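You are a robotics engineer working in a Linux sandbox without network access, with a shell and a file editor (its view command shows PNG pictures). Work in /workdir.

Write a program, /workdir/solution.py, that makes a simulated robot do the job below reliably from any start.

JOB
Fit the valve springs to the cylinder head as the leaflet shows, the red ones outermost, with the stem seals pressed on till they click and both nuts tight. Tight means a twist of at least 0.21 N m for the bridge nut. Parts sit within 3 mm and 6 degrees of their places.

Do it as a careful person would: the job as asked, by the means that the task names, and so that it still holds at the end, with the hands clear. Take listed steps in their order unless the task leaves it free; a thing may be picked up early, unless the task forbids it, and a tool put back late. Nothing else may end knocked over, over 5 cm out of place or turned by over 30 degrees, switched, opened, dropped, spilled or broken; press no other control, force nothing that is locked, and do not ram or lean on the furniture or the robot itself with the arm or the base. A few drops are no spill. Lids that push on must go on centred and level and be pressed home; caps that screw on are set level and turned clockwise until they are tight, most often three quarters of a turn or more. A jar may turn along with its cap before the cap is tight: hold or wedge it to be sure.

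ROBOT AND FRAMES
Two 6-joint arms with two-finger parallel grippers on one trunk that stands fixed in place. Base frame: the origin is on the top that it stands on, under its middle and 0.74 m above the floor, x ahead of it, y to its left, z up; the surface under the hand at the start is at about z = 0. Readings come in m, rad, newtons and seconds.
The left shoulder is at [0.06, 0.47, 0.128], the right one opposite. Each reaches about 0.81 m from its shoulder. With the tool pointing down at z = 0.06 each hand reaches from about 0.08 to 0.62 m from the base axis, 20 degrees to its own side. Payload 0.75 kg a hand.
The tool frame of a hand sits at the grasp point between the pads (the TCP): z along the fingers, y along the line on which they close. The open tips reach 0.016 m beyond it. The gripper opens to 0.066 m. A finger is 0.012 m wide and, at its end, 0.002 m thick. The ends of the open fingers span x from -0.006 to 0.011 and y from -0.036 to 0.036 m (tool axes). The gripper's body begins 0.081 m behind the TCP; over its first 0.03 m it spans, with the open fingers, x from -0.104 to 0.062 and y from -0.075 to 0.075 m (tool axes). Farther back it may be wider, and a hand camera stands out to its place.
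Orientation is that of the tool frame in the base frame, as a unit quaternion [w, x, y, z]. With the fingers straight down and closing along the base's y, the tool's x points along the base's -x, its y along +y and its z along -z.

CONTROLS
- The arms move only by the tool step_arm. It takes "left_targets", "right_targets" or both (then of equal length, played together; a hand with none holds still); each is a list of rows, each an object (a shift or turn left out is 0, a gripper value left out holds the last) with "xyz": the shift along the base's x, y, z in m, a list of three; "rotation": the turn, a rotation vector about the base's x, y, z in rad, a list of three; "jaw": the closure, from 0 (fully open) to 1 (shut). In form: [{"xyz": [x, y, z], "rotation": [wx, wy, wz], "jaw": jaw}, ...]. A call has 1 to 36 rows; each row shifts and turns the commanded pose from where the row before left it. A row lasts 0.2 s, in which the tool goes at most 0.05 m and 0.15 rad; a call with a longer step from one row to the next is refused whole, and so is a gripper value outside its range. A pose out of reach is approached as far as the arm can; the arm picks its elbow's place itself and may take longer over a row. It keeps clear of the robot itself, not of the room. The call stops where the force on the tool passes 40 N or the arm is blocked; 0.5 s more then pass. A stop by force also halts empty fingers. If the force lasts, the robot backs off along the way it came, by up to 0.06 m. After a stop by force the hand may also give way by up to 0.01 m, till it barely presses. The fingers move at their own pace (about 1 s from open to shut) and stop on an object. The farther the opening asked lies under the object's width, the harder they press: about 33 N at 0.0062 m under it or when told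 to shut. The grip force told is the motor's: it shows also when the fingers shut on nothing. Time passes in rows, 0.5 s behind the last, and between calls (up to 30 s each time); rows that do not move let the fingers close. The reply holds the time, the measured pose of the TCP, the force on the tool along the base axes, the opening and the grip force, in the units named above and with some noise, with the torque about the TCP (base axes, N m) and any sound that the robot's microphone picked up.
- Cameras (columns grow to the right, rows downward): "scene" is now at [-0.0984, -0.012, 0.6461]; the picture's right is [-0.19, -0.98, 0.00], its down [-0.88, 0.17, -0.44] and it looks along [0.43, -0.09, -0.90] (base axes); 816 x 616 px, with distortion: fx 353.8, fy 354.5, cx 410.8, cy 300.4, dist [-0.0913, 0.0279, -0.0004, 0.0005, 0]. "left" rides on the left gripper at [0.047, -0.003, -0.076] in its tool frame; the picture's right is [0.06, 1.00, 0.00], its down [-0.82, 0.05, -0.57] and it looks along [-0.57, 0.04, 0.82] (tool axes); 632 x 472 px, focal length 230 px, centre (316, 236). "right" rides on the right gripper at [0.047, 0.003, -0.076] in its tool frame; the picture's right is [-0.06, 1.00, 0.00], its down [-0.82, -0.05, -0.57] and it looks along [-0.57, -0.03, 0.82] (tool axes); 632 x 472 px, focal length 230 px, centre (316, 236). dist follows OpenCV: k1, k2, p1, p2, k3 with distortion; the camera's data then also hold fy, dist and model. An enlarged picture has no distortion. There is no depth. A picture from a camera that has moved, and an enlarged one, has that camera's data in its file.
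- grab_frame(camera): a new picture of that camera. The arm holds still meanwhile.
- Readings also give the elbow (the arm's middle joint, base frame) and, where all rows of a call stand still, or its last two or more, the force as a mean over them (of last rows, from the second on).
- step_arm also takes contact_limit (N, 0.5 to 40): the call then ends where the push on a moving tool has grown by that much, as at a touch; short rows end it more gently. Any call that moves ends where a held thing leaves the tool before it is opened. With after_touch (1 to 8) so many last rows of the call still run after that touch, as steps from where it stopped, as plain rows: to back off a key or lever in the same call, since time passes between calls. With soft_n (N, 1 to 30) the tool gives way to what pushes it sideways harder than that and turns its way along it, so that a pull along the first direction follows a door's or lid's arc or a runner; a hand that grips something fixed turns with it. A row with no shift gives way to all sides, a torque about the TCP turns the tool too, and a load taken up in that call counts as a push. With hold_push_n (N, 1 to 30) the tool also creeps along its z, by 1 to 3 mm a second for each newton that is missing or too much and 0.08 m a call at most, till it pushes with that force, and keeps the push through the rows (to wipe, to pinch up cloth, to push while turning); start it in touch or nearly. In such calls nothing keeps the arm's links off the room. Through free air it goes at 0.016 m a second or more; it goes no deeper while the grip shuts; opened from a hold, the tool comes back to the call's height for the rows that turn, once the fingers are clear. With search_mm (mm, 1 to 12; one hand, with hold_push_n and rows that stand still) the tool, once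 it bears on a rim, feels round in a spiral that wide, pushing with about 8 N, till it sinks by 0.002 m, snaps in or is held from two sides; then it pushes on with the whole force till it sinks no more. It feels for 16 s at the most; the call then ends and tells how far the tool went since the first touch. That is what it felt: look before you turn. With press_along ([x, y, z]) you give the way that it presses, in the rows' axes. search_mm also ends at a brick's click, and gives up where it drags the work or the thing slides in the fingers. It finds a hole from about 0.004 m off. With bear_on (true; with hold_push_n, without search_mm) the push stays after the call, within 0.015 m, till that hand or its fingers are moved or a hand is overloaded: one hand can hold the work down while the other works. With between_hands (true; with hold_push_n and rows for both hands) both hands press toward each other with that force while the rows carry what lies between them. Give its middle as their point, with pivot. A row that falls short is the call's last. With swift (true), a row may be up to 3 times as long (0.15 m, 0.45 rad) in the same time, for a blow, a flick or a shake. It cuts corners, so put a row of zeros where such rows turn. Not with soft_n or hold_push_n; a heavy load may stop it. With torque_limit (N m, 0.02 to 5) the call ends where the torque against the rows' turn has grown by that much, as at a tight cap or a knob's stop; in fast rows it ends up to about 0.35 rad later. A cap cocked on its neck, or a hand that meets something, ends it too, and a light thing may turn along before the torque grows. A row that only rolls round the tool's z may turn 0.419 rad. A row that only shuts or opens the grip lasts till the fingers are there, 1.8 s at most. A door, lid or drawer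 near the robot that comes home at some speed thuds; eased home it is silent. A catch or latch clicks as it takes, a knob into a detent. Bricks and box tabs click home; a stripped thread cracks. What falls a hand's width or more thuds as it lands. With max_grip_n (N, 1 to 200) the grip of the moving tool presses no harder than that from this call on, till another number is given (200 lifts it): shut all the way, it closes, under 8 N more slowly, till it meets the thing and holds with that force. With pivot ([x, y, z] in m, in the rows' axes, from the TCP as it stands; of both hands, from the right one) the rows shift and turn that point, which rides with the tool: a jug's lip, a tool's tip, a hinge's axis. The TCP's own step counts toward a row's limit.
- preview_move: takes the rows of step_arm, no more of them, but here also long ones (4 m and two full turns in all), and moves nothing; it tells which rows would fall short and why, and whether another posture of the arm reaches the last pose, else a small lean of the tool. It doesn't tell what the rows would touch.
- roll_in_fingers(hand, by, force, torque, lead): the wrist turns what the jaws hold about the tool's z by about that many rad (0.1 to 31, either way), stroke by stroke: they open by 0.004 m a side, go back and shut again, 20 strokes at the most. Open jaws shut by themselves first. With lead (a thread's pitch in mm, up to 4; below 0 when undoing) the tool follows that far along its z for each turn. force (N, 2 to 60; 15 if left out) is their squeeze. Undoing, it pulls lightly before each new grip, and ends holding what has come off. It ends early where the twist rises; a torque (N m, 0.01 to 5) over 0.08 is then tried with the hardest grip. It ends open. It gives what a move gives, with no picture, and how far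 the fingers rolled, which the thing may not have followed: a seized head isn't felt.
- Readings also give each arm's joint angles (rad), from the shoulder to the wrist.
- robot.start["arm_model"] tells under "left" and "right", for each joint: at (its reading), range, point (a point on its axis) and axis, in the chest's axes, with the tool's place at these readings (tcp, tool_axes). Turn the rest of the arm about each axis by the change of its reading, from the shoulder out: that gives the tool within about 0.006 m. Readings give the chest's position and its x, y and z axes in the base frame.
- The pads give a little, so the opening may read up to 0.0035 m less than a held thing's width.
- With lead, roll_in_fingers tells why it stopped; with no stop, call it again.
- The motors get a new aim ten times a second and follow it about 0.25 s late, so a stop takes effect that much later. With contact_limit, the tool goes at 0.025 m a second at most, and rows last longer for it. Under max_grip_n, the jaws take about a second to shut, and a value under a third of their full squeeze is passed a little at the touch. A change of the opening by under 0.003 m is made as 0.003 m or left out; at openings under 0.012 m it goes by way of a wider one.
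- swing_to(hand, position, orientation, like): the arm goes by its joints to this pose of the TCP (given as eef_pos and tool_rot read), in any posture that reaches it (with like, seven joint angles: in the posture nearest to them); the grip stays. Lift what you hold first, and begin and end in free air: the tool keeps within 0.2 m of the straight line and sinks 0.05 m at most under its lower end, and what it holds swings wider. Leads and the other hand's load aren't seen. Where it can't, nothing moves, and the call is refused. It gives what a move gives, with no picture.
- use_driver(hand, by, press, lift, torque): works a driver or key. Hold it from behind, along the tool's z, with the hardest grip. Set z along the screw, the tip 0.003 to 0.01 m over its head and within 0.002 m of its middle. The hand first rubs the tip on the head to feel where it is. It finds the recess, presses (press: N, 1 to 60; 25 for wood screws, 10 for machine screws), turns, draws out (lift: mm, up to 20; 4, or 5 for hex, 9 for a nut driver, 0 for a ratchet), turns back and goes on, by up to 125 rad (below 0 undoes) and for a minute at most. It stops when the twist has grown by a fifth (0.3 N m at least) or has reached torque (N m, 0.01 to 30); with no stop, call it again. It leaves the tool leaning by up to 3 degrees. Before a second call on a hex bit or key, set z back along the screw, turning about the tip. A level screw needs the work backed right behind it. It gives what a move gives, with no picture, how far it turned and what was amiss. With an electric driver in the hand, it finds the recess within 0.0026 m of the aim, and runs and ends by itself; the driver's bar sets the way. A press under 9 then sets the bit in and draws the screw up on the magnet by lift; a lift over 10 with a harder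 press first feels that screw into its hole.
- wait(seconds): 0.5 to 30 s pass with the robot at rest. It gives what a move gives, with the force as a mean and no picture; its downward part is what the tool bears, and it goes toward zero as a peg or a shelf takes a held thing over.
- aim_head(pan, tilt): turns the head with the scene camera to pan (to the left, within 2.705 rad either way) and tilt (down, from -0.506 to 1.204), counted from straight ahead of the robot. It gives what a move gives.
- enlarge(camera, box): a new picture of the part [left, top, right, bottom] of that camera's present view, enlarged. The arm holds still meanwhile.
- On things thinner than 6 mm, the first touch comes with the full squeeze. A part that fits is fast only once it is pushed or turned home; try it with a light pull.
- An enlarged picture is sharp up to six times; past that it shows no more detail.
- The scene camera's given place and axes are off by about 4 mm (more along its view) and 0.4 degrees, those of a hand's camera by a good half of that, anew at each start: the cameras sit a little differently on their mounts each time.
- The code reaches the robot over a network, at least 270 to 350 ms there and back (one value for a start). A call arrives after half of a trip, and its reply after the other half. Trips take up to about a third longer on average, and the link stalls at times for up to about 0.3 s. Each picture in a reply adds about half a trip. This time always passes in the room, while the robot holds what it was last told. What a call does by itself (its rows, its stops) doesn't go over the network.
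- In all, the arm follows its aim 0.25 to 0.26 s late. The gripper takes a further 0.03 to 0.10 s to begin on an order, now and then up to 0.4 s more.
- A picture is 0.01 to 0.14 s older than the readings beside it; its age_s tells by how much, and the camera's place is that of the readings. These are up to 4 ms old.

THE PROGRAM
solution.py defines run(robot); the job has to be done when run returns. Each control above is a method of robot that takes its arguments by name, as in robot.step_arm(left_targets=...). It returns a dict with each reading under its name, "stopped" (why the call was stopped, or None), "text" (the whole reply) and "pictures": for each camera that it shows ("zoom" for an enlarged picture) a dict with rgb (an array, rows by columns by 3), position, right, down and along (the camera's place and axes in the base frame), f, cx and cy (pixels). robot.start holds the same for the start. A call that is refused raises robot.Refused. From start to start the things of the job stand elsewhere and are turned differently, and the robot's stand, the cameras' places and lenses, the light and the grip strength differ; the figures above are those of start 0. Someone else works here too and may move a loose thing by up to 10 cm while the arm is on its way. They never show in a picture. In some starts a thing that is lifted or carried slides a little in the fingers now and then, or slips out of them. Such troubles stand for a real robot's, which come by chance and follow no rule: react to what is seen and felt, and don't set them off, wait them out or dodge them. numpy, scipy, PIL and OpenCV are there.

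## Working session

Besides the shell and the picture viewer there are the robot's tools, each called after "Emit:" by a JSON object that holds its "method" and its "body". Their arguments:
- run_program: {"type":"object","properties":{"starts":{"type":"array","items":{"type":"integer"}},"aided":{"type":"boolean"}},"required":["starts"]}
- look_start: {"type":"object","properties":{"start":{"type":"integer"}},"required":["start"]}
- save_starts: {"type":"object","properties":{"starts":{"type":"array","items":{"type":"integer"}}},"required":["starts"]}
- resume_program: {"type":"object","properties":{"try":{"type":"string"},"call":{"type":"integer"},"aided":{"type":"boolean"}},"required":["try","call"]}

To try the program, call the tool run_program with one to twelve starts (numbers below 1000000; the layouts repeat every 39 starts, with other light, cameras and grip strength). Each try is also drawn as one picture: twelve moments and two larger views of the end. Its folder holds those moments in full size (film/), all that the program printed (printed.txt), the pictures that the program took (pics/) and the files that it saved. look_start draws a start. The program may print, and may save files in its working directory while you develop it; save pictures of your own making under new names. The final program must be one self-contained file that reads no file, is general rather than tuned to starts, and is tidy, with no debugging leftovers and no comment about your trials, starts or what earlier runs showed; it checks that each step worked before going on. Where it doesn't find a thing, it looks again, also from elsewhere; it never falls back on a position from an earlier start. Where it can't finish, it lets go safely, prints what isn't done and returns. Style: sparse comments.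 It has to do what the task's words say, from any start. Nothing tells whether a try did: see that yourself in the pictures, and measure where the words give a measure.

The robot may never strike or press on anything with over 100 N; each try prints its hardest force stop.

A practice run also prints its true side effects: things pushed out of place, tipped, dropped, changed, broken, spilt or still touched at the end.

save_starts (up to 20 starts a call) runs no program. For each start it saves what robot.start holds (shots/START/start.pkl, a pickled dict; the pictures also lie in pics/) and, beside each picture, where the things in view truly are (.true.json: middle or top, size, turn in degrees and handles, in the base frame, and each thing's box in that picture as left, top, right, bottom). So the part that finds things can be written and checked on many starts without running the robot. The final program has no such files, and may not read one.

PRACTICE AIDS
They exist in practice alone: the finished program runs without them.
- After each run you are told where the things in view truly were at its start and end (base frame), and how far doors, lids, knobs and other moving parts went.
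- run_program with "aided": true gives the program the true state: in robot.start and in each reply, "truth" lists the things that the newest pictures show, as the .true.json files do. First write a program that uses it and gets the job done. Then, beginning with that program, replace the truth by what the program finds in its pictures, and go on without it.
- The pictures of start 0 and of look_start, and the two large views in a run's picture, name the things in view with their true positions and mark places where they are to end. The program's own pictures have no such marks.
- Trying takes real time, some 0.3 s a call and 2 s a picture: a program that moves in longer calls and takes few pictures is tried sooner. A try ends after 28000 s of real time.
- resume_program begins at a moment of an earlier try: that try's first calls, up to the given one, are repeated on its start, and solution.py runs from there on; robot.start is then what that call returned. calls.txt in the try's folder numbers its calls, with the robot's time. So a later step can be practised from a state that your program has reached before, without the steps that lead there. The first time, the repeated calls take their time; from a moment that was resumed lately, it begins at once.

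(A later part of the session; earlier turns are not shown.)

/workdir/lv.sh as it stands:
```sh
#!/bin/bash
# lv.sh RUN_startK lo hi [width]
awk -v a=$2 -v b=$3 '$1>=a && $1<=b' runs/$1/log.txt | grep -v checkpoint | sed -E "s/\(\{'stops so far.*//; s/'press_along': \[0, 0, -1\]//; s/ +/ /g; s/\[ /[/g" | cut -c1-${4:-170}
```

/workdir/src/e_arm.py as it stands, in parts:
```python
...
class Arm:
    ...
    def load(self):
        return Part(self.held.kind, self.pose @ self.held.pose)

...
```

```bash
cd /workdir && ./lv.sh 024_start12 655 666 230; ./py - <<'E'
import pickle
C=pickle.load(open('runs/024_start12/calls.pkl','rb'))
for c in C[653:668]:
    print(c[0],c[1],c[3].get('heard'),[(t['centre'],t['tilt'],t['yaw']) for t in c[3].get('truth',[]) if 'nut' in t['name'] and t['centre'][1]>0])
E
```

```text
 655 1116 TRUTH bridge nut [0.325, 0.063, 0.142] tilt 0
 655 1116 recheck nut 0.33 [325.9 62.6 141.9] t1 moved [0.49 -0.54 3.39]
 655 1116 over seat [0.49 -0.53 7.39] tilt 0.8
 655 1116 over seat [0.49 -0.53 7.39] tilt 0.8
 656 1119 > step l 5 [1.2 3.1 -22.6] pos [326. 63. 159.9] F [3. -5.1 1.4] w 43.8 
 657 1120 > step l 2 [0.5 -0.3 -10.7] pos [325.8 63.6 154.7] F [1.2 -2.1 1.9] w 43.8 
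 658 1122 > step l 2 [0.9 -2.4 6.6] pos [325.6 64.3 154.7] F [-1.7 2.6 -1.2] w 43.8 
 659 1123 > step l 1 [0. 0. 0.] 1.0 pos [326. 64.5 156.3] F [-2.9 3.4 0.5] w 28.6 
 660 1131 > step l 36 [-1.3 1.7 -0.7] {'torque_limit': 0.22} pos [329.9 64.6 161.9] F [3.8 -4.6 4.4] w 28.4 
 661 1132 > step l 1 [0. -0. -0.] {'torque_limit': 0.22} pos [330. 64.4 161.9] F [2.1 -1.1 2.6] w 28.4 
 661 1132 stroke 0.22 None q6 2.50 [-0.08, -0.03, 0.09] None nut in tool [-3.06 3.35 18.39]
 662 1133 > step l 1 [0. 0. 0.] 0.33333333333333337 pos [328.4 64.3 161.6] F [0.8 -2.7 0.6] w 44.4 
 663 1141 > step l 36 [0.3 -0.5 3.8] pos [326.1 66.1 161. ] F [-1.4 4. -1.7] w 44.4 {'heard': 'thud'}
 664 1142 > step l 1 [-0. 0. 0.] pos [326. 66. 161.1] F [-2.2 1.5 -0.8] w 44.4 
 665 1142 sight head 0.63 7 [-0.08 -0.71 -0.42 0.24 -0. -0.09]
 666 1142 TRUTH bridge nut [0.41, 0.178, 0.008] tilt 0
 666 1142 recheck nut 0.04 [326.3 55.3 134.8] t16 moved [0.82 -7.83 -6.03]
 666 1142 TROUBLE a nut does not sit right
654 grab_frame None [([0.325, 0.063, 0.142], 0, 50.0)]
655 enlarge None [([0.325, 0.063, 0.142], 0, 50.0)]
656 step_arm None [([0.325, 0.063, 0.142], 0, 50.0)]
657 step_arm None [([0.325, 0.063, 0.142], 0, 50.0)]
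658 step_arm None [([0.325, 0.063, 0.142], 0, 50.0)]
659 step_arm None [([0.325, 0.063, 0.143], 0, 50.0)]
660 step_arm None [([0.33, 0.065, 0.148], 3, 124.0)]
661 step_arm None [([0.33, 0.064, 0.148], 3, 116.0)]
662 step_arm None [([0.341, 0.066, 0.141], 95, 112.0)]
663 step_arm thud [([0.41, 0.178, 0.008], 0, -110.0)]
664 step_arm None [([0.41, 0.178, 0.008], 0, -110.0)]
665 grab_frame None [([0.41, 0.178, 0.008], 0, -110.0)]
666 enlarge None [([0.41, 0.178, 0.008], 0, -110.0)]
667 step_arm None [([0.41, 0.178, 0.008], 0, -110.0)]
668 step_arm None [([0.41, 0.178, 0.008], 0, -110.0)]
```

```bash
cd /workdir && wc -l src/*.py && cat src/f_plan.py
```

```text
    96 src/a_geom.py
   443 src/b_vision.py
   214 src/c_things.py
   199 src/d_chart.py
   273 src/e_arm.py
   186 src/f_plan.py
   239 src/g_bench.py
   317 src/h_job.py
    97 src/z_dev.py
  2064 total


# ---------------------------------------------------------------- choosing grips and places

REGRASP = 3.0
SPINS = frame(about(UP, np.arange(0, 360, 15) * DEG))
OVER = frame(about(EX, np.pi))


def held_at(rot, point, across, back):
    """The pose in the tool of a part turned so, whose given point lies that far back from the tips (mm)."""
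    return frame(rot, np.array([across * MM, 0, TIP - back * MM]) - rot @ point)


def centred(kind, held):
    """The pose in the tool that the closing jaws give a part."""
    axis = held[:3, 0 if kind is BRIDGE else 2]
    square = axis * (EY if abs(axis[1]) > 0.7 else 1 - EY)
    return frame(shortest_turn(axis, square) @ held[:3, :3], held[:3, 3] * (1 - EY))


def padded(points):
    """The share of these points of the tool that lie well on the pads."""
    x, back = points[:, 0] / MM, (TIP - points[:, 2]) / MM
    inside = np.min([back, 22 - back, x + 1.5 + 0.36 * back, 8.5 + 0.19 * back - x], axis=0)
    return (inside / 1.5).clip(0, 1).mean()


@cache
def grips(kind):
    """Ways to hold a part: its poses in the tool, the jaws' widths and what speaks against each."""
    found = []
    if kind is BRIDGE:
        for lean, along, back in itertools.product(range(-30, 31, 10), (-20, -10, 0, 10, 20), (0, 1.5, 3)):
            rot = DOWN @ about(EY, lean * DEG) @ about(UP, np.pi / 2)
            found.append((held_at(rot, EY * along * MM, 3.5, back), 34 * MM, abs(along) / 40 + (3 - back) / 4))
    else:
        low, high = kind.band
        line = np.linspace(low, high, 40)[:, None] * UP
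        middles = [(low + high) / 2] + [end for end in (low + 7 * MM, high - 7 * MM) if kind.either_way]
        for lean, z, across, back in itertools.product(np.arange(-180, 180, 7.5), middles, (1, 3.5, 6), (1, 2.5, 4, 6, 8.5)):
            pose = held_at(DOWN @ about(EY, lean * DEG), UP * z, across, back)
            touch = padded(carry(pose, line)) * (high - low)
            if touch > 1.4 * MM:
                flaw = 1.5 * (1 - min(touch / min(high - low, 9 * MM), 1)) ** 2 + 0.1 / back
                found.append((pose, 2 * kind.radius, flaw + abs(across - 3.5) / 15))
        for side, across, back in itertools.product((-1, 1), (1, 3.5, 6), (-3, 0, 3)):
            found.append((held_at(about(EX, side * np.pi / 2), 0 * UP, across, back), 2 * kind.top, 1 - back / 10 + abs(across - 3.5) / 15))
    return tuple(np.array(column) for column in zip(*found))


def likenesses(kind):
    """The turns that leave a part looking the same."""
    spins = SPINS[::12] if kind is BRIDGE else SPINS
    return np.r_[spins, spins @ OVER] if kind.either_way else spins


def trouble(arm, tools, width, solids, rise=0.015):
    """What speaks against each of these poses of the tool: lean, posture, past failures, little room, a blocked view."""
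    lean = np.arccos((-tools[:, 2, 2]).clip(-1, 1))
    cost = np.where(lean < 57 * DEG, (lean / (60 * DEG)) ** 2, np.inf)
    ok = np.isfinite(cost)
    if arm and ok.any():
        cost[ok] += np.maximum(arm.strain(tools[ok]), arm.strain(shifted(tools[ok], UP * rise)))
        for failed in arm.shunned:
            alike = abs(tools[:, :3, 1] @ failed[:3, 1]) * (tools[:, :3, 2] @ failed[:3, 2])
            cost += (9 * alike - 7.2).clip(0) * (norm(tools[:, :3, 3] - failed[:3, 3]) < 0.03)
    for measure, wanted, least in ((lambda poses: clearance([], poses, fingers(width, (0,))), 2, -0.8),
                                   (lambda poses: clearance(solids, poses, fingers(width)), 3.5, -1.4),
                                   (lambda poses: body_clearance(solids, poses), 12, 2),
                                   (lambda poses: clearance(solids, poses, SIGHT).clip(4 * MM), 10, 0)):
        ok = np.isfinite(cost)
        if ok.any():
            room = measure(tools[ok]) / MM
            cost[ok] += np.where(room > least, 2 * (1 - room / wanted).clip(0) ** 2, np.inf)
    return cost


def best_turns(arm, parts, held, widths, solids, rise=0.015):
    """For each way of holding, the least trouble over these poses of the part, and that pose of the tool."""
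    tools = parts[None] @ inv(held)[:, None]
    costs = np.zeros(tools.shape[:2])
    for width in set(widths):
        rows = widths == width
        costs[rows] = trouble(arm, tools[rows].reshape(-1, 4, 4), width + 5 * MM, solids, rise).reshape(-1, len(parts))
    if arm:
        ok = np.isfinite(costs)
        costs[ok] += 0.08 * abs(backward(arm.side, tools[ok])[:, 5]) ** 2
    return costs.min(1), tools[np.arange(len(tools)), costs.argmin(1)]


def fitting(arm, kind, held, widths, seat, solids):
    """The trouble of fitting a part so held straight into its seat, and the tool's pose there."""
    return best_turns(arm, seat @ likenesses(kind), held, widths, solids, kind.entry - kind.seat + 8 * MM)


def resting(kind, tilt, yaws, spot):
    """Poses of a part that rests on the table with its axis at this angle from upright."""
    rot = about(EY, tilt * DEG)
    spins = SPINS if 0 < tilt < 180 else SPINS[:1]
    poses = frame(about(UP, yaws), np.r_[spot, -(kind.hull @ rot[2]).min()])[:, None] @ frame(rot) @ spins
    return poses.reshape(-1, 4, 4)


def squared(part):
    """The part's pose with its y level, so that some of its turns hold the jaws level."""
    if part.kind is BRIDGE:
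        return part.pose
    axis = part.pose[:3, 2]
    tilt = angle(axis, UP)
    nearest = round(tilt / (np.pi / 2)) * np.pi / 2
    tilt = nearest if abs(tilt - nearest) < 6 * DEG else tilt
    return frame(about(UP, np.arctan2(axis[1], axis[0]) * (np.sin(tilt) > 0.01)) @ about(EY, tilt), part.middle)


def choose_grip(arm, part, seat, solids, reluctance):
    """The trouble, the tool's pose and the jaws' width of the grip that gets the part furthest."""
    kind = part.kind
    held, widths, flaws = grips(kind)
    costs, tools = best_turns(arm, squared(part) @ likenesses(kind), held, widths, solids)
    costs += flaws
    leans = np.round(held[:, [0, 2], 2] @ (1, 1j) + held[:, 1, 2] * 3, 2)
    few = np.concatenate([rows[costs[rows].argsort()[:4]] for rows in (np.flatnonzero(leans == lean) for lean in set(leans))])
    few = few[np.isfinite(costs[few])]
    if not len(few):
        return np.inf, None, None
    onward = [fitting(arm, kind, held[few], widths[few], seat, solids)[0]]
    for tilt, regrasps in kind.rests.items():
        rests = resting(kind, tilt, np.zeros(1), (0, 0))
        rests = np.r_[rests, rests @ OVER] if kind.either_way else rests
        onward.append(best_turns(None, rests, held[few], widths[few], [])[0] + REGRASP * regrasps + reluctance)
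    total = costs[few] + np.min(onward, axis=0)
    best = few[total.argmin()]
    note("  grip", kind.name, "tilt %.0f" % (angle(part.pose[:3, 2], UP) / DEG), "lean %.0f" % (angle(tools[best, :3, 2], -UP) / DEG), held[best, :3, 3] * 1000, "cost %.1f" % costs[best], np.array(onward)[:, total.argmin()].round(1))  #dev
    return total.min(), tools[best], widths[best]


def choose_rest(arm, heir, solids):
    """Where to set the held part down, so that the heir can then get it furthest; gives the tool's pose."""
    held, kind = arm.held, arm.held.kind
    spots = np.array(list(itertools.product(np.arange(0.07, 0.4, 0.02), np.arange(-0.4, 0.41, 0.02), [0.01])))
    room = np.min([solid.gap(spots) for solid in solids], axis=0) - kind.size
    away = np.array([norm((spots - SHOULDER[a.side])[:, :2]) for a in (arm, heir)])
    spots = spots[(room.clip(None, 0.07) - 0.3 * abs(away - 0.35).max(0)).argsort()[::-1][:24:2]]
    yaws, options = np.arange(0, 360, 30) * DEG, [(np.inf, None)]
    for (tilt, regrasps), spot in itertools.product(kind.rests.items(), spots):
        if min(cost for cost, _ in options) < REGRASP * regrasps:
            break
        poses = resting(kind, tilt, yaws, spot[:2]).reshape(len(yaws), -1, 4, 4)
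        leans = [0] if tilt < 90 else [-45, 45] if tilt == 90 else [-135, 135]
        tools = poses[:, ::12, None] @ inv(np.array([held_at(DOWN @ about(EY, lean * DEG), 0 * UP, 3.5, 0) for lean in leans]))
        tools = tools if tilt >= 90 else resting(kind, 0, yaws, spot[:2]) @ frame(DOWN, UP * TIP)
        later = trouble(heir, tools.reshape(-1, 4, 4), 2 * kind.radius + 0.01, solids).reshape(len(yaws), -1).min(1)
        later = later if tilt == 90 or kind is BRIDGE else later.min()
        tools = (np.concatenate([poses, poses @ OVER], 1) if kind.either_way else poses) @ inv(held.pose)
        tools = tools[np.arange(len(yaws)), tools[:, :, 2, 2].argmin(1)]
        costs = trouble(arm, tools, arm.width + 0.01, solids) + later + REGRASP * regrasps
        costs += 0.08 * backward(arm.side, tools)[:, 5] ** 2
        costs[clearance(solids, shifted(tools @ held.pose, UP * 0.008), kind.hull) < 0.007] = np.inf
        options.append((costs.min(), tools[costs.argmin()]))
    cost, tool = min(options, key=lambda option: option[0])
    note("  rest cost %.1f" % cost, tool is not None and (Part(kind, tool @ held.pose), "lean %.0f" % (angle(tool[:3, 2], -UP) / DEG)))  #dev
    return tool


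def viewpoints(arm, part, solids):
    """Poses from which the hand's camera sees the part well, the best first."""
    poses = np.array([frame(rot, part.middle - rot @ (across, 0, back))
                      for back, across in ((0.06, -0.03), (0.085, -0.035), (0.09, 0.03), (0.12, -0.03), (0.17, 0))
                      for lean in ((0, 0, 0), (0, 0.4, 0), (0, -0.4, 0))
                      for rot in about(UP, np.arange(0, 360, 20) * DEG) @ turn(lean) @ DOWN])
    cost = arm.strain(poses) + 10 * norm(poses[:, :3, 3] - part.middle) + 4 * (1 + poses[:, 2, 2])
    cost += 0.15 * backward(arm.side, poses)[:, 5] ** 2
    cost[arm.room(solids, poses, OPEN) < 0.012] = np.inf
    poses, cost = poses[np.isfinite(cost)], cost[np.isfinite(cost)]
    if len(poses):
        cost += 4 * (hidden(part, (poses @ arm.mount)[:, :3, 3], solids) + arm.blind(poses, part.hull))
    return poses[cost.argsort()]


def hidden(part, eyes, solids):
    """For each eye, the share of the part that the solids hide."""
    points = part.middle + 0.7 * (part.hull[::len(part.hull) // 12] - part.middle)
    rays = points[None, :, None] + unit(eyes[:, None] - points)[:, :, None] * np.linspace(0.006, 0.11, 22)[:, None]
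    near = [solid for solid in solids if solid.gap(part.middle) < 0.12]
    return (gap_to(near, rays).min(-1) < 0).mean(1)
```

```bash
cd /workdir && cat src/h_job.py
```

```text
# ---------------------------------------------------------------- the job

STEPS = [(SEAL, STEMS[::-1]), (RED, STEMS[::-3]), (BLUE, STEMS[2:0:-1]), (RETAINER, STEMS), (BRIDGE, (0,)), (NUT, STUDS)]
STROKE, PITCH = 2.55, 1.25 * MM
SEATED, TIGHT, FIRM = 0.1, 0.22, 0.28


class Job(Bench):

    def __init__(self, robot):
        super().__init__(robot)
        self.setbacks = Trouble, robot.Refused, ValueError, cv2.error
        self.clicked, self.tight = set(), set()

    def prepare(self, attempt):
        view = self.overview((0.0, 0.25, -0.25)[attempt % 3])
        if HEAD not in self.chart.known:
            raise Trouble("the cylinder head is not to be seen")
        for arm in self.arms[::-1]:
            self.calibrate(arm)
        view.pose = self.scene_pose()
        self.search(view, (BRIDGE, RED, BLUE, SEAL, NUT, RETAINER))
        return True

    def take(self, arm, part, seat, reluctance):
        """Picks a part up."""
        kind, solids = part.kind, self.solids(part)
        drops = np.arange(-6, 6.1, 0.25)[:, None] * MM * UP
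        lying = Part(kind, shifted(part.pose, rested(part, solids, drops, 3 * MM)))
        cost, tool, width = choose_grip(arm, lying, seat, solids, reluctance)
        if not np.isfinite(cost):
            self.loose = sorted(self.loose, key=lambda other: other is part)
            raise Trouble(f"there is no room to grip a {kind.name}")
        offset = shifted(tool, -lying.middle)
        ahead = shifted(offset, -offset[:3, 2] * (kind.top + 0.008))
        lifts = np.arange(0, 0.08, 0.004)[:, None] * UP
        room = clearance(solids, shifted(ahead, lying.middle + lifts), fingers(width + 0.012))
        lift = lifts[(room > 0.007).argmax()]
        arm.jaws(width + 0.012)
        self.travel(arm, shifted(ahead, part.middle + lift))
        shot = arm.past_fingers(arm.look(around(part.middle, kind.size + 0.012)))
        arm.shunned.append(tool)
        if not self.recheck(shot, part, [part.pose], 0.012, LIKELY):
            raise Trouble(f"a {kind.name} is no longer where it was")
        arm.settle(shifted(ahead, part.middle + lift), UP * TIP, 1.5 * MM, 4 * MM, 3)
        if lift.any():
            arm.settle(shifted(ahead, part.middle), UP * TIP, 1.5 * MM, 3 * MM, 3, contact_limit=18)
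        arm.settle(shifted(offset, part.middle), UP * TIP, 1 * MM, 0.8 * MM, 5, contact_limit=18)
        note("  miss", twist(shifted(offset, part.middle), arm.pose) * 1e3)  #dev
        arm.jaws(0)
        note("  closed %.1f" % (arm.width * 1e3), "force", arm.force)  #dev
        if arm.width < width - 5 * MM:
            arm.jaws(width + 0.012)
            raise Trouble(f"the fingers missed a {kind.name}")
        self.forget(part)
        arm.held = Part(kind, centred(kind, inv(arm.pose) @ part.pose))
        arm.rise(0.03, 0.008)
        arm.shunned.pop()
        self.check_load(arm)

    def aimed(self, arm, rot, y, height):
        """The tool's pose, turned about like rot, that holds its part true and that far over its seat."""
        held, seat = arm.held, self.seat(arm.held.kind, y)
        axis = rot @ held.pose[:3, 2]
        rot = shortest_turn(axis * np.sign(axis[2]), UP) @ rot
        if held.kind is BRIDGE:
            axis = rot @ held.pose[:3, 1]
            rot = shortest_turn(axis * np.sign(axis @ seat[:3, 1]), seat[:3, 1]) @ rot
        return frame(rot, seat[:3, 3] + UP * height - rot @ held.middle)

    def hover(self, arm, rot, y):
        """Brings the held part just over its stem or stud."""
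        kind = arm.held.kind
        entry = kind.entry - kind.seat
        self.travel(arm, self.aimed(arm, rot, y, entry + 0.018))
        for height, within in ((6 * MM, 1.5 * MM), (5 * MM, 0.6 * MM)):
            if not self.sight(arm, arm.look()):
                self.overview()
                raise Trouble("the cylinder head is not where it was")
            self.check_load(arm)
            arm.settle(self.aimed(arm, rot, y, entry + height), carry(arm.held.pose, kind.ends), within, 3 * MM, 6)

    def let_go(self, arm):
        part, arm.held = arm.load, None
        arm.jaws(arm.width + 0.012)
        arm.rise(0.035, 0.008)
        return part

    def put_down(self, arm, heir):
        """Sets the held part on the table, for another grip."""
        kind, tool = arm.held.kind, choose_rest(arm, heir, self.solids())
        if tool is None:
            raise Trouble(f"there is no place to put a {kind.name} down")
        self.travel(arm, shifted(tool, UP * 0.022))
        self.check_load(arm)
        arm.slide(shifted(tool, UP * (0.005 - carry(tool, arm.held.hull)[:, 2].min())), 0.005)
        arm.push(1.5, 2)
        self.loose.insert(0, self.let_go(arm))

    def over_seat(self, part, y):
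        """How far a part is from its seat: sideways, in height and in its tilt."""
        seat = self.seat(part.kind, y)
        axis = part.pose[:3, 2] * (np.sign(part.pose[2, 2]) if part.kind.either_way else 1)
        off = part.middle - seat[:3, 3]
        note("  over seat", off * 1e3, "tilt %.1f" % (angle(axis, UP) / DEG))  #dev
        return norm(off[:2]), off[2], angle(axis, UP)

    def insert(self, arm, rot, y):
        """Lets the held part down its stem or stud."""
        kind = arm.held.kind
        arm.shunned.append(self.aimed(arm, rot, y, 0))
        self.hover(arm, rot, y)
        checkpoint(self, "hover_%s%d" % (kind.name[:3], y), rot=rot, y=y)  #dev
        height = kind.entry - kind.seat - 4 * MM
        arm.slide(self.aimed(arm, rot, y, height), 0.003)
        for force in (3, 5.5, 7.5):
            heard = arm.push(force, 1 + height / 0.014) + (arm.push(2, 0.8) if force > 3 else "")
            if "snap" in heard and kind is SEAL:
                self.clicked.add(y)
            self.sight(arm, arm.look())
            self.check_load(arm)
            aside, height, tilt = self.over_seat(arm.load, y)
            if aside > 4.5 * MM or tilt > 12 * DEG:
                break
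            if height < kind.slack:
                return self.let_go(arm)
        raise Trouble(f"a {kind.name} did not go on")

    def inspect(self, arm, kind, y, height=0.0):
        """The part on this stem or stud; if it does not sit right, it counts as loose again."""
        self.fitted = [place for place in self.fitted if place != (kind, y)]
        part = Part(kind, shifted(self.seat(kind, y), UP * height))
        self.loose.insert(0, part)
        self.sight(arm, arm.look())
        shot = arm.past_fingers(arm.look(around(part.middle, kind.size + 0.012)))
        truth(kind.name, self.seat(kind, y)[:3, 3])  #dev
        if not (self.recheck(shot, part, [part.pose], 0.01, 1.5 * LIKELY) and self.accept(part, y)):
            raise Trouble(f"a {kind.name} does not sit right")
        return part

    def accept(self, part, y):
        """Counts a part as fitted if it sits right."""
        aside, height, tilt = self.over_seat(part, y)
        kind = part.kind
        if aside > (5 if kind is NUT else 2.6) * MM or not -3 * MM < height < kind.slack or tilt > (10 if kind is SEAL else 5.5) * DEG:
            return False
        self.forget(part)
        self.fitted.append((kind, y))
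        return True

    def advance(self, kind, y, attempt):
        """Gets a part of this kind into its place, or a grip nearer to that."""
        seat, reluctance = self.seat(kind, y), min(0.6 * attempt, 2.5)
        arm = next((arm for arm in self.arms if arm.held), None)
        if arm is None:
            arm, part = self.find(kind, seat)
            if self.accept(part, y):
                return True
            self.take(arm, part, seat, reluctance)
        costs, tools = fitting(arm, kind, arm.held.pose[None], np.array([arm.width]), seat, self.solids())
        note("  fitting cost %.1f" % costs[0], arm.side, "lean %.0f" % (angle(tools[0, :3, 2], -UP) / DEG))  #dev
        if costs[0] > REGRASP + reluctance:
            self.put_down(arm, self.nearest_arm(seat[:3, 3]))
            return False
        self.insert(arm, tools[0, :3, :3], y)
        self.inspect(arm, kind, y, 7.5 * MM * (kind is NUT))
        return True

    def ensure(self, kind, y):
        if (kind, y) not in self.fitted:
            self.persist(self.advance, kind, y)

    def press_on(self, y, attempt):
        """Presses a seal home with the fingertips, either side of the stem."""
        self.ensure(SEAL, y)
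        arm = self.nearest_arm(self.seat(SEAL, y)[:3, 3])
        held = held_at(DOWN, UP * SEAL.top, 3.5, 0)
        tool = best_turns(arm, self.seat(SEAL, y) @ SPINS, held[None], np.array([0.004]), self.solids())[1][0]
        arm.shunned.append(tool)
        arm.jaws(0.02)
        self.travel(arm, shifted(tool, UP * 0.04))
        self.sight(arm, arm.look())
        goal = frame(tool[:3, :3], self.seat(SEAL, y)[:3, 3] - tool[:3, :3] @ held[:3, 3])
        arm.slide(shifted(goal, UP * 0.016), 0.005)
        arm.jaws(0.0085)
        arm.settle(shifted(goal, UP * 0.013), UP * TIP, 0.7 * MM, 3 * MM, 6)
        if "snap" in arm.push(30 if attempt else 26, 3) + arm.push(1, 2.4):
            self.clicked.add(y)
        arm.rise(0.04)
        arm.jaws(0.026)
        height = self.over_seat(self.inspect(arm, SEAL, y), y)[1]
        return y in self.clicked or attempt >= 3 and height < 0.7 * MM

    def over_nut(self, y, roll):
        self.ensure(NUT, y)
        seat = self.seat(NUT, y)[:3, 3]
        arm = self.nearest_arm(seat)
        arm.jaws(0.044)
        self.travel(arm, arm.upright(seat + UP * 0.05, roll))
        return arm

    def stroke(self, arm, nut, start, end, torque):
        """Turns a nut with one grip, between these angles of the wrist; tells whether the twist grew to the torque."""
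        tool, short = arm.upright(nut.middle + UP * (TIP - 2.5 * MM), start), abs(end - start) < 1
        arm.settle(shifted(tool, -tool[:3, 0] * (3 if short else 1) * MM), UP * TIP, 0.8 * MM, 1.5 * MM, 5)
        arm.jaws(0)
        if arm.width < 2 * NUT.radius - 4 * MM:
            raise Trouble("the fingers missed a nut")
        stopped = arm.roll(end, (end - start) * PITCH / 4, 0.04 if short else 0.142, torque_limit=torque)
        note("  stroke", torque, stopped, "q6 %.2f" % arm.joints[5], _D["last"][arm.side + "_torque"], _D["last"].get("heard"), "nut in tool", carry(inv(arm.pose), nut.middle) * 1e3)  #dev
        arm.jaws(0.044)
        if stopped and "torque" not in stopped:
            raise Trouble(f"the {arm.side} arm was stopped: {stopped}")
        return bool(stopped)

    def run_down(self, y, gap, attempt):
        """Turns a nut down to this gap over the bridge, or till it bears."""
        arm, height = self.over_nut(y, -STROKE), 4 * MM
        for _ in range(12):
            nut = self.inspect(arm, NUT, y, height)
            height = self.over_seat(nut, y)[1]
            end, low = min((height - gap) / PITCH * 2 * np.pi - STROKE, STROKE), height < 2.5 * MM
            stopped = end > 1.5 - STROKE and self.stroke(arm, nut, -STROKE, end, SEATED if low else TIGHT)
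            if stopped and not low:
                self.stroke(arm, nut, arm.joints[5], -STROKE, FIRM)
                break
            if stopped or end < STROKE:
                arm.rise(0.035, 0.008)
                return True
            arm.roll(-STROKE, -MM, 0.142)
            height -= STROKE / np.pi * PITCH
        raise Trouble("a nut does not go down its stud")

    def tighten(self, y, attempt):
        """Tightens a nut in strokes too short for the fingers to roll off it."""
        if attempt:
            self.run_down(y, -3 * MM, attempt)
        arm = self.over_nut(y, 0)
        for torque in [FIRM] * 6 + [TIGHT] * 3:
            nut = self.inspect(arm, NUT, y)
            if self.over_seat(nut, y)[1] < 2 * MM and self.stroke(arm, nut, 0, 0.35, torque):
                self.tight.add(y)
                break
            arm.roll(0, -MM, 0.1)
        arm.rise(0.035, 0.008)
        return y in self.tight

    def persist(self, step, *arguments):
        """Tries a step until it has worked."""
        why = "it did not work"
        for attempt in range(10):
            note("#####", step.__name__, *[getattr(a, "name", a) for a in arguments], "attempt", attempt)  #dev
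            checkpoint(self, "%s_%s_%d" % (step.__name__[:3], "".join(str(getattr(a, "name", a))[:4].strip() for a in arguments), attempt))  #dev
            try:
                if step(*arguments, attempt):
                    for arm in self.arms:
                        arm.shunned, self.poor_views = [], []
                    return
            except self.setbacks as setback:
                why = str(setback)
                note("TROUBLE", setback if isinstance(setback, Trouble) else traceback.format_exc())  #dev
                for arm in self.arms:
                    self.back_off(arm)
        raise Stuck(why)

    def back_off(self, arm):
        with suppress(*self.setbacks):
            if not arm.held and arm.width > 0.012:
                arm.jaws(arm.width + 0.004)
            if arm.pose[2, 3] < 0.2:
                arm.rise(0.03)

    def work(self):
        self.persist(self.prepare)
        for kind, places in STEPS:
            for y in places:
                self.ensure(kind, y)
                if kind is SEAL and y not in self.clicked:
                    self.persist(self.press_on, y)
            self.loose = [part for part in self.loose if part.kind is not kind]
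        # A nut that bore on the bridge while the other was still high would tip it.
        for y, gap in zip(STUDS + STUDS[:1], (MM, -3 * MM, -3 * MM)):
            self.persist(self.run_down, y, gap)
        for y in STUDS:
            self.persist(self.tighten, y)

    def retire(self):
        """Sets down what is still held and takes the hands out of the way."""
        for arm in self.arms:
            with suppress(*self.setbacks):
                if arm.held:
                    self.put_down(arm, arm)
            with suppress(*self.setbacks):
                if arm.held:
                    arm.push(2, 7)
                    self.let_go(arm)
            with suppress(*self.setbacks):
                self.park(arm)

    def undone(self):
        missing = [(kind, sum((kind, y) not in self.fitted for y in places)) for kind, places in STEPS]
        counts = [(f"{kind.name} not fitted", count) for kind, count in missing]
        counts += [("seal not heard to click", len(STEMS) - len(self.clicked)),
                   ("nut not tight", len(STUDS) - len(self.tight))]
        return [f"{count} x {what}" for what, count in counts if count]


def run(robot):
    job = Job(robot)
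    try:
        job.work()
    except Stuck as stuck:
        print(f"Stopped: {stuck}.")
    job.retire()
    print("Not done: " + ", ".join(job.undone()) + "." if job.undone() else "All parts are fitted and both nuts are tight.")
```

```bash
cd /workdir && cat src/e_arm.py
```

```text
# ---------------------------------------------------------------- the arms

class Trouble(Exception):
    """A step that did not work and may be tried again."""


class Stuck(Exception):
    """A step that is given up."""


OPEN, TIP = 66 * MM, 15.8 * MM
LOWEST = np.array([-2.6, -1.5, 0.5, -2.4, 0.3, -2.85])
HIGHEST = np.array([2.6, 1.15, 2.8, 2.4, 2.1, 2.85])


def finger(back, across, out, half_width):
    """A point of the finger on the +y side: back from its tip, across and out from 0 to 1; in mm."""
    near, far = -1.5 - 0.36 * back, 8.5 + 0.19 * back + 0.9 * min(max(back - 44, 0), 11)
    inner, outer = 0.1 * back, min(1.6 + 0.467 * back, 27)
    return near + across * (far - near), half_width + inner + out * (outer - inner), TIP / MM - back


def fingers(width, backs=(0, 3, 7, 12, 18, 25, 34, 44, 56, 70, 85)):
    one = [finger(back, across, out, width / 2 / MM) for back in backs
           for across, out in ((0, 0), (1, 0), (0, 1), (0.5, 1), (1, 1), (0, 0.5), (1, 0.5))]
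    return np.r_[one, np.multiply(one, (1, -1, 1))] * MM


def finger_edges(width):
    ends = [((0, 0, 0), (0, 1, 0)), ((1, 0, 0), (38, 0, 0)), ((1, 1, 1), (28, 1, 1)), ((1, 1, 0), (28, 1, 0))]
    lines = np.array([[finger(*end, width / 2 / MM) for end in pair] for pair in ends])
    return Wire(np.r_[lines, lines * (1, -1, 1)], 1.5 * MM)


BODY = np.array([(x, y, -78) for x in (-30, 0, 32, 65) for y in (-78, -52, -26, 0, 26, 52, 78)]
                + [(x, y, -125) for x in (-30, 18, 65) for y in (-78, -26, 26, 78)]
                + [(x, y, z) for x in (-65, -107) for y in (-30, 0, 30) for z in (-95, -130, -160, -190)]
                + [(x, y, z) for x, y in ((-45, 0), (45, 0), (0, -45), (0, 45)) for z in (-170, -220)]) * MM
SIGHT = np.linspace((39, 0, -60), (15, 0, -10), 8) * MM
CASING = standing((47.5, 78, 25), 17.5, z=-128), standing((40, 30, 48), -67, z=-191)


def clearance(solids, poses, points):
    """For each pose, how near these points of the tool come to the solids or the table (up to 3 cm)."""
    cloud = carry(poses, points).astype(np.float32)
    gaps = np.minimum(cloud[..., 2] + MM, 0.03)
    for solid in solids:
        corners = solid.corners
        low, high = corners.min(0) - 0.03, corners.max(0) + 0.03
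        near = (cloud[..., 2] < high[2]) & (cloud[..., 1] > low[1]) & (cloud[..., 1] < high[1]) \
            & (cloud[..., 0] > low[0]) & (cloud[..., 0] < high[0])
        gaps[near] = np.minimum(gaps[near], solid.gap(cloud[near]) + solid.loose * MM)
    return gaps.min(1)


def body_clearance(solids, poses):
    """The same for the gripper's body, between whose points a small thing could pass."""
    room = clearance(solids, poses, BODY)
    rims = np.vstack([np.zeros(3)] + [solid.corners[::3] for solid in solids if solid.half[0] < 0.016])
    rims = rims[(rims[:, 2] > 0.02) & (cKDTree(poses[:, :3, 3]).query(rims)[0] < 0.2)]
    for box in CASING if len(rims) else ():
        room = np.minimum(room, box.gap(carry(inv(poses), rims)).min(1) - MM)
    return room


def eased(count):
    return (1 - np.cos(np.arange(1, count + 1) * np.pi / count)) / 2


class Arm:
    """Poses given to an arm and read from it are the tool's true ones, as far as the chart knows."""

    def __init__(self, robot, side, chart):
        self.robot, self.side, self.chart = robot, side, chart
        self.read(robot.start)
        self.lens = Shot.of(robot.start["pictures"][side])
        self.mount = self.told_mount = inv(forward(side, self.joints)) @ self.lens.pose
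        self.aim = self.joints + self.lag(self.joints, 0)
        self.held, self.shunned, self.calibrated = None, [], False

    def read(self, reply):
        w, x, y, z = reply[self.side + "_tool_rot"]
        self.joints = backward(self.side, frame(Rotation.from_quat((x, y, z, w)).as_matrix(), reply[self.side + "_eef_pos"]))
        self.width, self.force = reply[self.side + "_grip_width"], np.array(reply[self.side + "_wrist_force"])
        return reply

    @property
    def pose(self):
        return forward(self.side, self.joints + self.chart[self.side])

    @property
    def load(self):
        return Part(self.held.kind, self.pose @ self.held.pose)

    def lag(self, joints, sides):
        """How far the joints stay behind their aims: by their weight, and by friction on the side they came from."""
        out = UPPER_ARM * np.sin(joints[..., 1:2] + UPPER_BEND) * np.eye(6)[1]
        return sides * (np.array([4.2, 6.5, 7.5, 2.3, 2, 3.8]) * 1e-3 + 0.026 * out) - 0.06 * out - (0, 0.008, 0.003, 0, 0, 0)

    def strain(self, poses):
        """0 for an easy posture, more near the arm's limits, infinite beyond them."""
        q = backward(self.side, poses) - self.chart[self.side]
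        room = np.minimum(q - LOWEST, HIGHEST - q).min(-1)
        room = np.minimum(room, np.maximum(1.9 - abs(q[..., 5]), 1.45 - q[..., 4]))
        return np.where(room < 0, np.inf, (1 - room / 0.3).clip(0) ** 2)

    def rows(self, path):
        targets = np.r_[[self.joints] * 4, path - self.chart[self.side]]
        sides = ((targets[4:] - targets[:-4]) / 0.0015).clip(-1, 1)
        aims = targets[4:] + self.lag(targets[4:], sides)
        poses, rows = forward(self.side, np.r_[[self.aim], aims]), []
        for step in map(twist, poses[1:], poses):
            count = int(max(norm(step[:3]) / 0.048, norm(step[3:]) / 0.145)) + 1
            rows += [{"xyz": (step[:3] / count).tolist(), "rotation": (step[3:] / count).tolist()}] * count
        return rows, aims[-1], sides[-1]

    def step(self, rows, **options):
        reply = self.read(self.robot.step_arm(**{self.side + "_targets": rows}, **options))
        if reply["stopped"]:
            self.aim = self.joints + self.lag(self.joints, 0)
        if self.held and (self.width < 7 * MM or "left the tool" in (reply["stopped"] or "")):
            name, self.held = self.held.kind.name, None
            raise Trouble(f"a {name} slipped out of the {self.side} hand")
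        return reply

    def play(self, path, trust=1.0, **options):
        """Runs through the joint angles, a row each, then mends the idea of where the aim is; gives why it stopped."""
        rows, aim, sides = self.rows(path)
        for first in range(0, len(rows), 36):
            stopped = self.step(rows[first:first + 36], **options)["stopped"]
            if stopped:
                return stopped
        least, most = (self.joints + self.lag(self.joints, np.where(abs(sides) < 1, end, sides)) for end in (-1, 1))
        self.aim = aim + trust * (aim.clip(least, most) - aim)

    def timed(self, path, pace):
        """The joint path, as rows that start and end gently and go at most about pace a row."""
        poses = forward(self.side, path)
        steps = np.array(list(map(twist, poses[1:], poses)))
        way = np.r_[0, np.cumsum(np.maximum(norm(steps[:, :3]) / pace, norm(steps[:, 3:]) / 0.14) + 1e-6)]
        ticks = eased(int(1.5 * way[-1]) + 2) * way[-1]
        return np.transpose([np.interp(ticks, way, column) for column in path.T])

    def line(self, goal, pace=0.012):
        start = self.pose
        poses = np.array([twisted(start, twist(goal, start) * k / 8) for k in range(9)])
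        return self.timed(backward(self.side, poses), pace)

    def go(self, path, trust=1.0, **options):
        stopped = self.play(path, trust, **options)
        if stopped:
            raise Trouble(f"the {self.side} arm was stopped: {stopped}")

    def slide(self, goal, pace=0.012, **options):
        self.go(self.line(self.drawn_in(goal), pace), **options)

    def drawn_in(self, poses):
        """The poses, moved level as far as it takes to reach them and to keep off the wall."""
        if HEAD in self.chart.known:
            gap = WALL.at(self.chart.place(HEAD)).gap(carry(poses, BODY)).min(-1)
            poses = shifted(poses, EX * gap.clip(None, 0)[..., None])
        wrist = poses[..., :3, 3] - poses[..., :3, 2] * HAND - SHOULDER[self.side]
        over = norm(wrist[..., :2]) - np.sqrt((0.599 ** 2 - wrist[..., 2] ** 2).clip(0.01))
        return shifted(poses, -unit(wrist * (1, 1, 0)) * over.clip(0)[..., None])

    def room(self, solids, poses, width=None):
        """For each pose, how near the hand and what it holds come to the solids."""
        points = [fingers(width or self.width)] + ([self.held.hull] if self.held else [])
        return np.minimum(clearance(solids, poses, np.vstack(points)), body_clearance(solids, poses))

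    def travel(self, goal, solids):
        """To the goal by way of the joints, and just high enough to clear the solids."""
        ends = self.joints + self.chart[self.side], backward(self.side, goal)
        poses = forward(self.side, np.linspace(*ends, 41))
        lift, solids = np.zeros(len(poses)), [solid for solid in solids if solid.corners[:, 2].max() < 0.35]
        if body_clearance(solids, self.drawn_in(poses[-1:]))[0] < 0:
            raise Trouble(f"there is no room for the {self.side} hand")
        for _ in range(30):
            short = (0.018 - self.room(solids, self.drawn_in(shifted(poses, lift[:, None] * UP)))).clip(0, 0.03)
            if short.max() < 2 * MM:
                break
            lift += short * 1.2
        lift = np.maximum(lift, ndimage.gaussian_filter1d(ndimage.maximum_filter1d(lift, 7), 1.5, mode="nearest"))
        legs = [shifted(poses[0], np.linspace(0, lift[0], 6)[:, None] * UP), shifted(poses, lift[:, None] * UP),
                shifted(poses[-1], np.linspace(lift[-1], 0, 6)[:, None] * UP)]
        self.go(np.vstack([self.timed(backward(self.side, self.drawn_in(leg)), pace)
                           for leg, pace, rise in zip(legs, (0.025, 0.042, 0.02), (lift[0], 1, lift[-1])) if rise > MM]))

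    def settle(self, goal, points, within, height, tries, **options):
        """Corrects until these points of the tool are that near to where the goal has them, sideways and in height."""
        stops = 0
        for attempt in range(tries):
            miss = (carry(goal, points) - carry(self.pose, points)) / (1 + 0.15 * attempt)
            if norm(miss[..., :2]).max() < within and abs(miss[..., 2]).max() < height:
                return
            stopped = self.play(self.line(goal), 0.6, **options)
            stops += bool(stopped)
            if stopped and (stops > 1 or not options) or norm(self.force) > 26:
                raise Trouble(f"the {self.side} hand met something")

    def jaws(self, width, **options):
        self.step([{"jaw": float(np.clip(1 - width / OPEN, 0, 1))}], **options)

    def push(self, force, seconds):
        """Presses straight down; gives what was heard."""
        rows = [{}] * min(round(seconds * 5), 36)
        reply = self.step(rows, hold_push_n=float(force), press_along=[0, 0, -1])
        if not reply["stopped"]:
            self.aim = self.joints + self.lag(self.joints, self.sides(-UP))
        return reply.get("heard") or ""

    def upright(self, point, roll):
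        """The tool's pose straight down at a point, with the wrist at this angle."""
        return forward(self.side, np.r_[backward(self.side, frame(DOWN, point))[:5], roll])

    def roll(self, to, sink, pace, **options):
        """Turns the wrist to an angle while the tool sinks; gives why it stopped."""
        start, end = self.joints + self.chart[self.side], backward(self.side, shifted(self.pose, -UP * sink))
        return self.play(np.linspace(start, np.r_[end[:5], to], int(abs(to - start[5]) / pace) + 2)[1:], **options)

    def sides(self, way):
        """The way each joint turns when the tool goes this way."""
        return ((backward(self.side, shifted(self.pose, way * 0.005)) - backward(self.side, self.pose)) / 0.0015).clip(-1, 1)

    def rise(self, height, pace=0.012):
        goal = self.drawn_in(shifted(self.pose, UP * height))
        self.slide(goal, pace)
        if goal[2, 3] - self.pose[2, 3] > height / 3:
            self.slide(goal, pace)

    def look(self, points=None):
        """A picture from the hand, enlarged to these points if any are given."""
        if points is None:
            picture = self.robot.grab_frame(camera=self.side)["pictures"][self.side]
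        else:
            self.lens.pose = self.pose @ self.mount
            box = self.lens.box(points)
            picture = self.robot.enlarge(camera=self.side, box=box)["pictures"]["zoom"]
        shot = Shot.of(picture)
        self.joints = backward(self.side, shot.pose @ inv(self.told_mount))
        shot.pose = self.pose @ self.mount
        return shot

    def past_fingers(self, shot):
        """A copy of the picture in which the fingers are left out."""
        shot = shot.copy()
        for backs in ((0, 44), (44, 56, 80)):
            for points in np.split(carry(self.pose, fingers(self.width, backs)), 2):
                shot.hide(points, shot.f * 0.01)
        return shot

    def blind(self, poses, points):
        """For each pose, the share of these points that the hand's camera would not show."""
        self.lens.pose = self.pose @ self.mount
        shot = self.past_fingers(self.lens)
        return 1 - shot.sample(shot.clear, shot.pixels(carry(self.pose @ inv(poses), points))).mean(1)

    def find_fingers(self):
        """Sets the camera's mount by where it shows the fingers."""
        self.jaws(0.036)
        shape = finger_edges(self.width)
        shot = self.look(carry(self.pose, shape.points * 1.2))
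        ray = unit(self.pose[:3, 3] - shot.eye)
        view = shot.facing(self.pose[:3, 3], 0.35 * MM, 0.055)
        pose = sweep(view, shape, [shifted(self.pose, ray * d * MM) for d in range(-6, 7, 2)], 20)[0][1]
        pose, _ = fit(shot, shape, frame(self.pose[:3, :3], pose[:3, 3]), (5, 3, 2, 2), spread(2 * MM, 0.003))
        note("fingers", self.side, agreement(shot, shape, pose), twist(pose, self.pose) * 1000)  #dev
        if agreement(shot, shape, pose) < 0.4:
            return False
        self.mount = inv(pose) @ shot.pose
        return True
```

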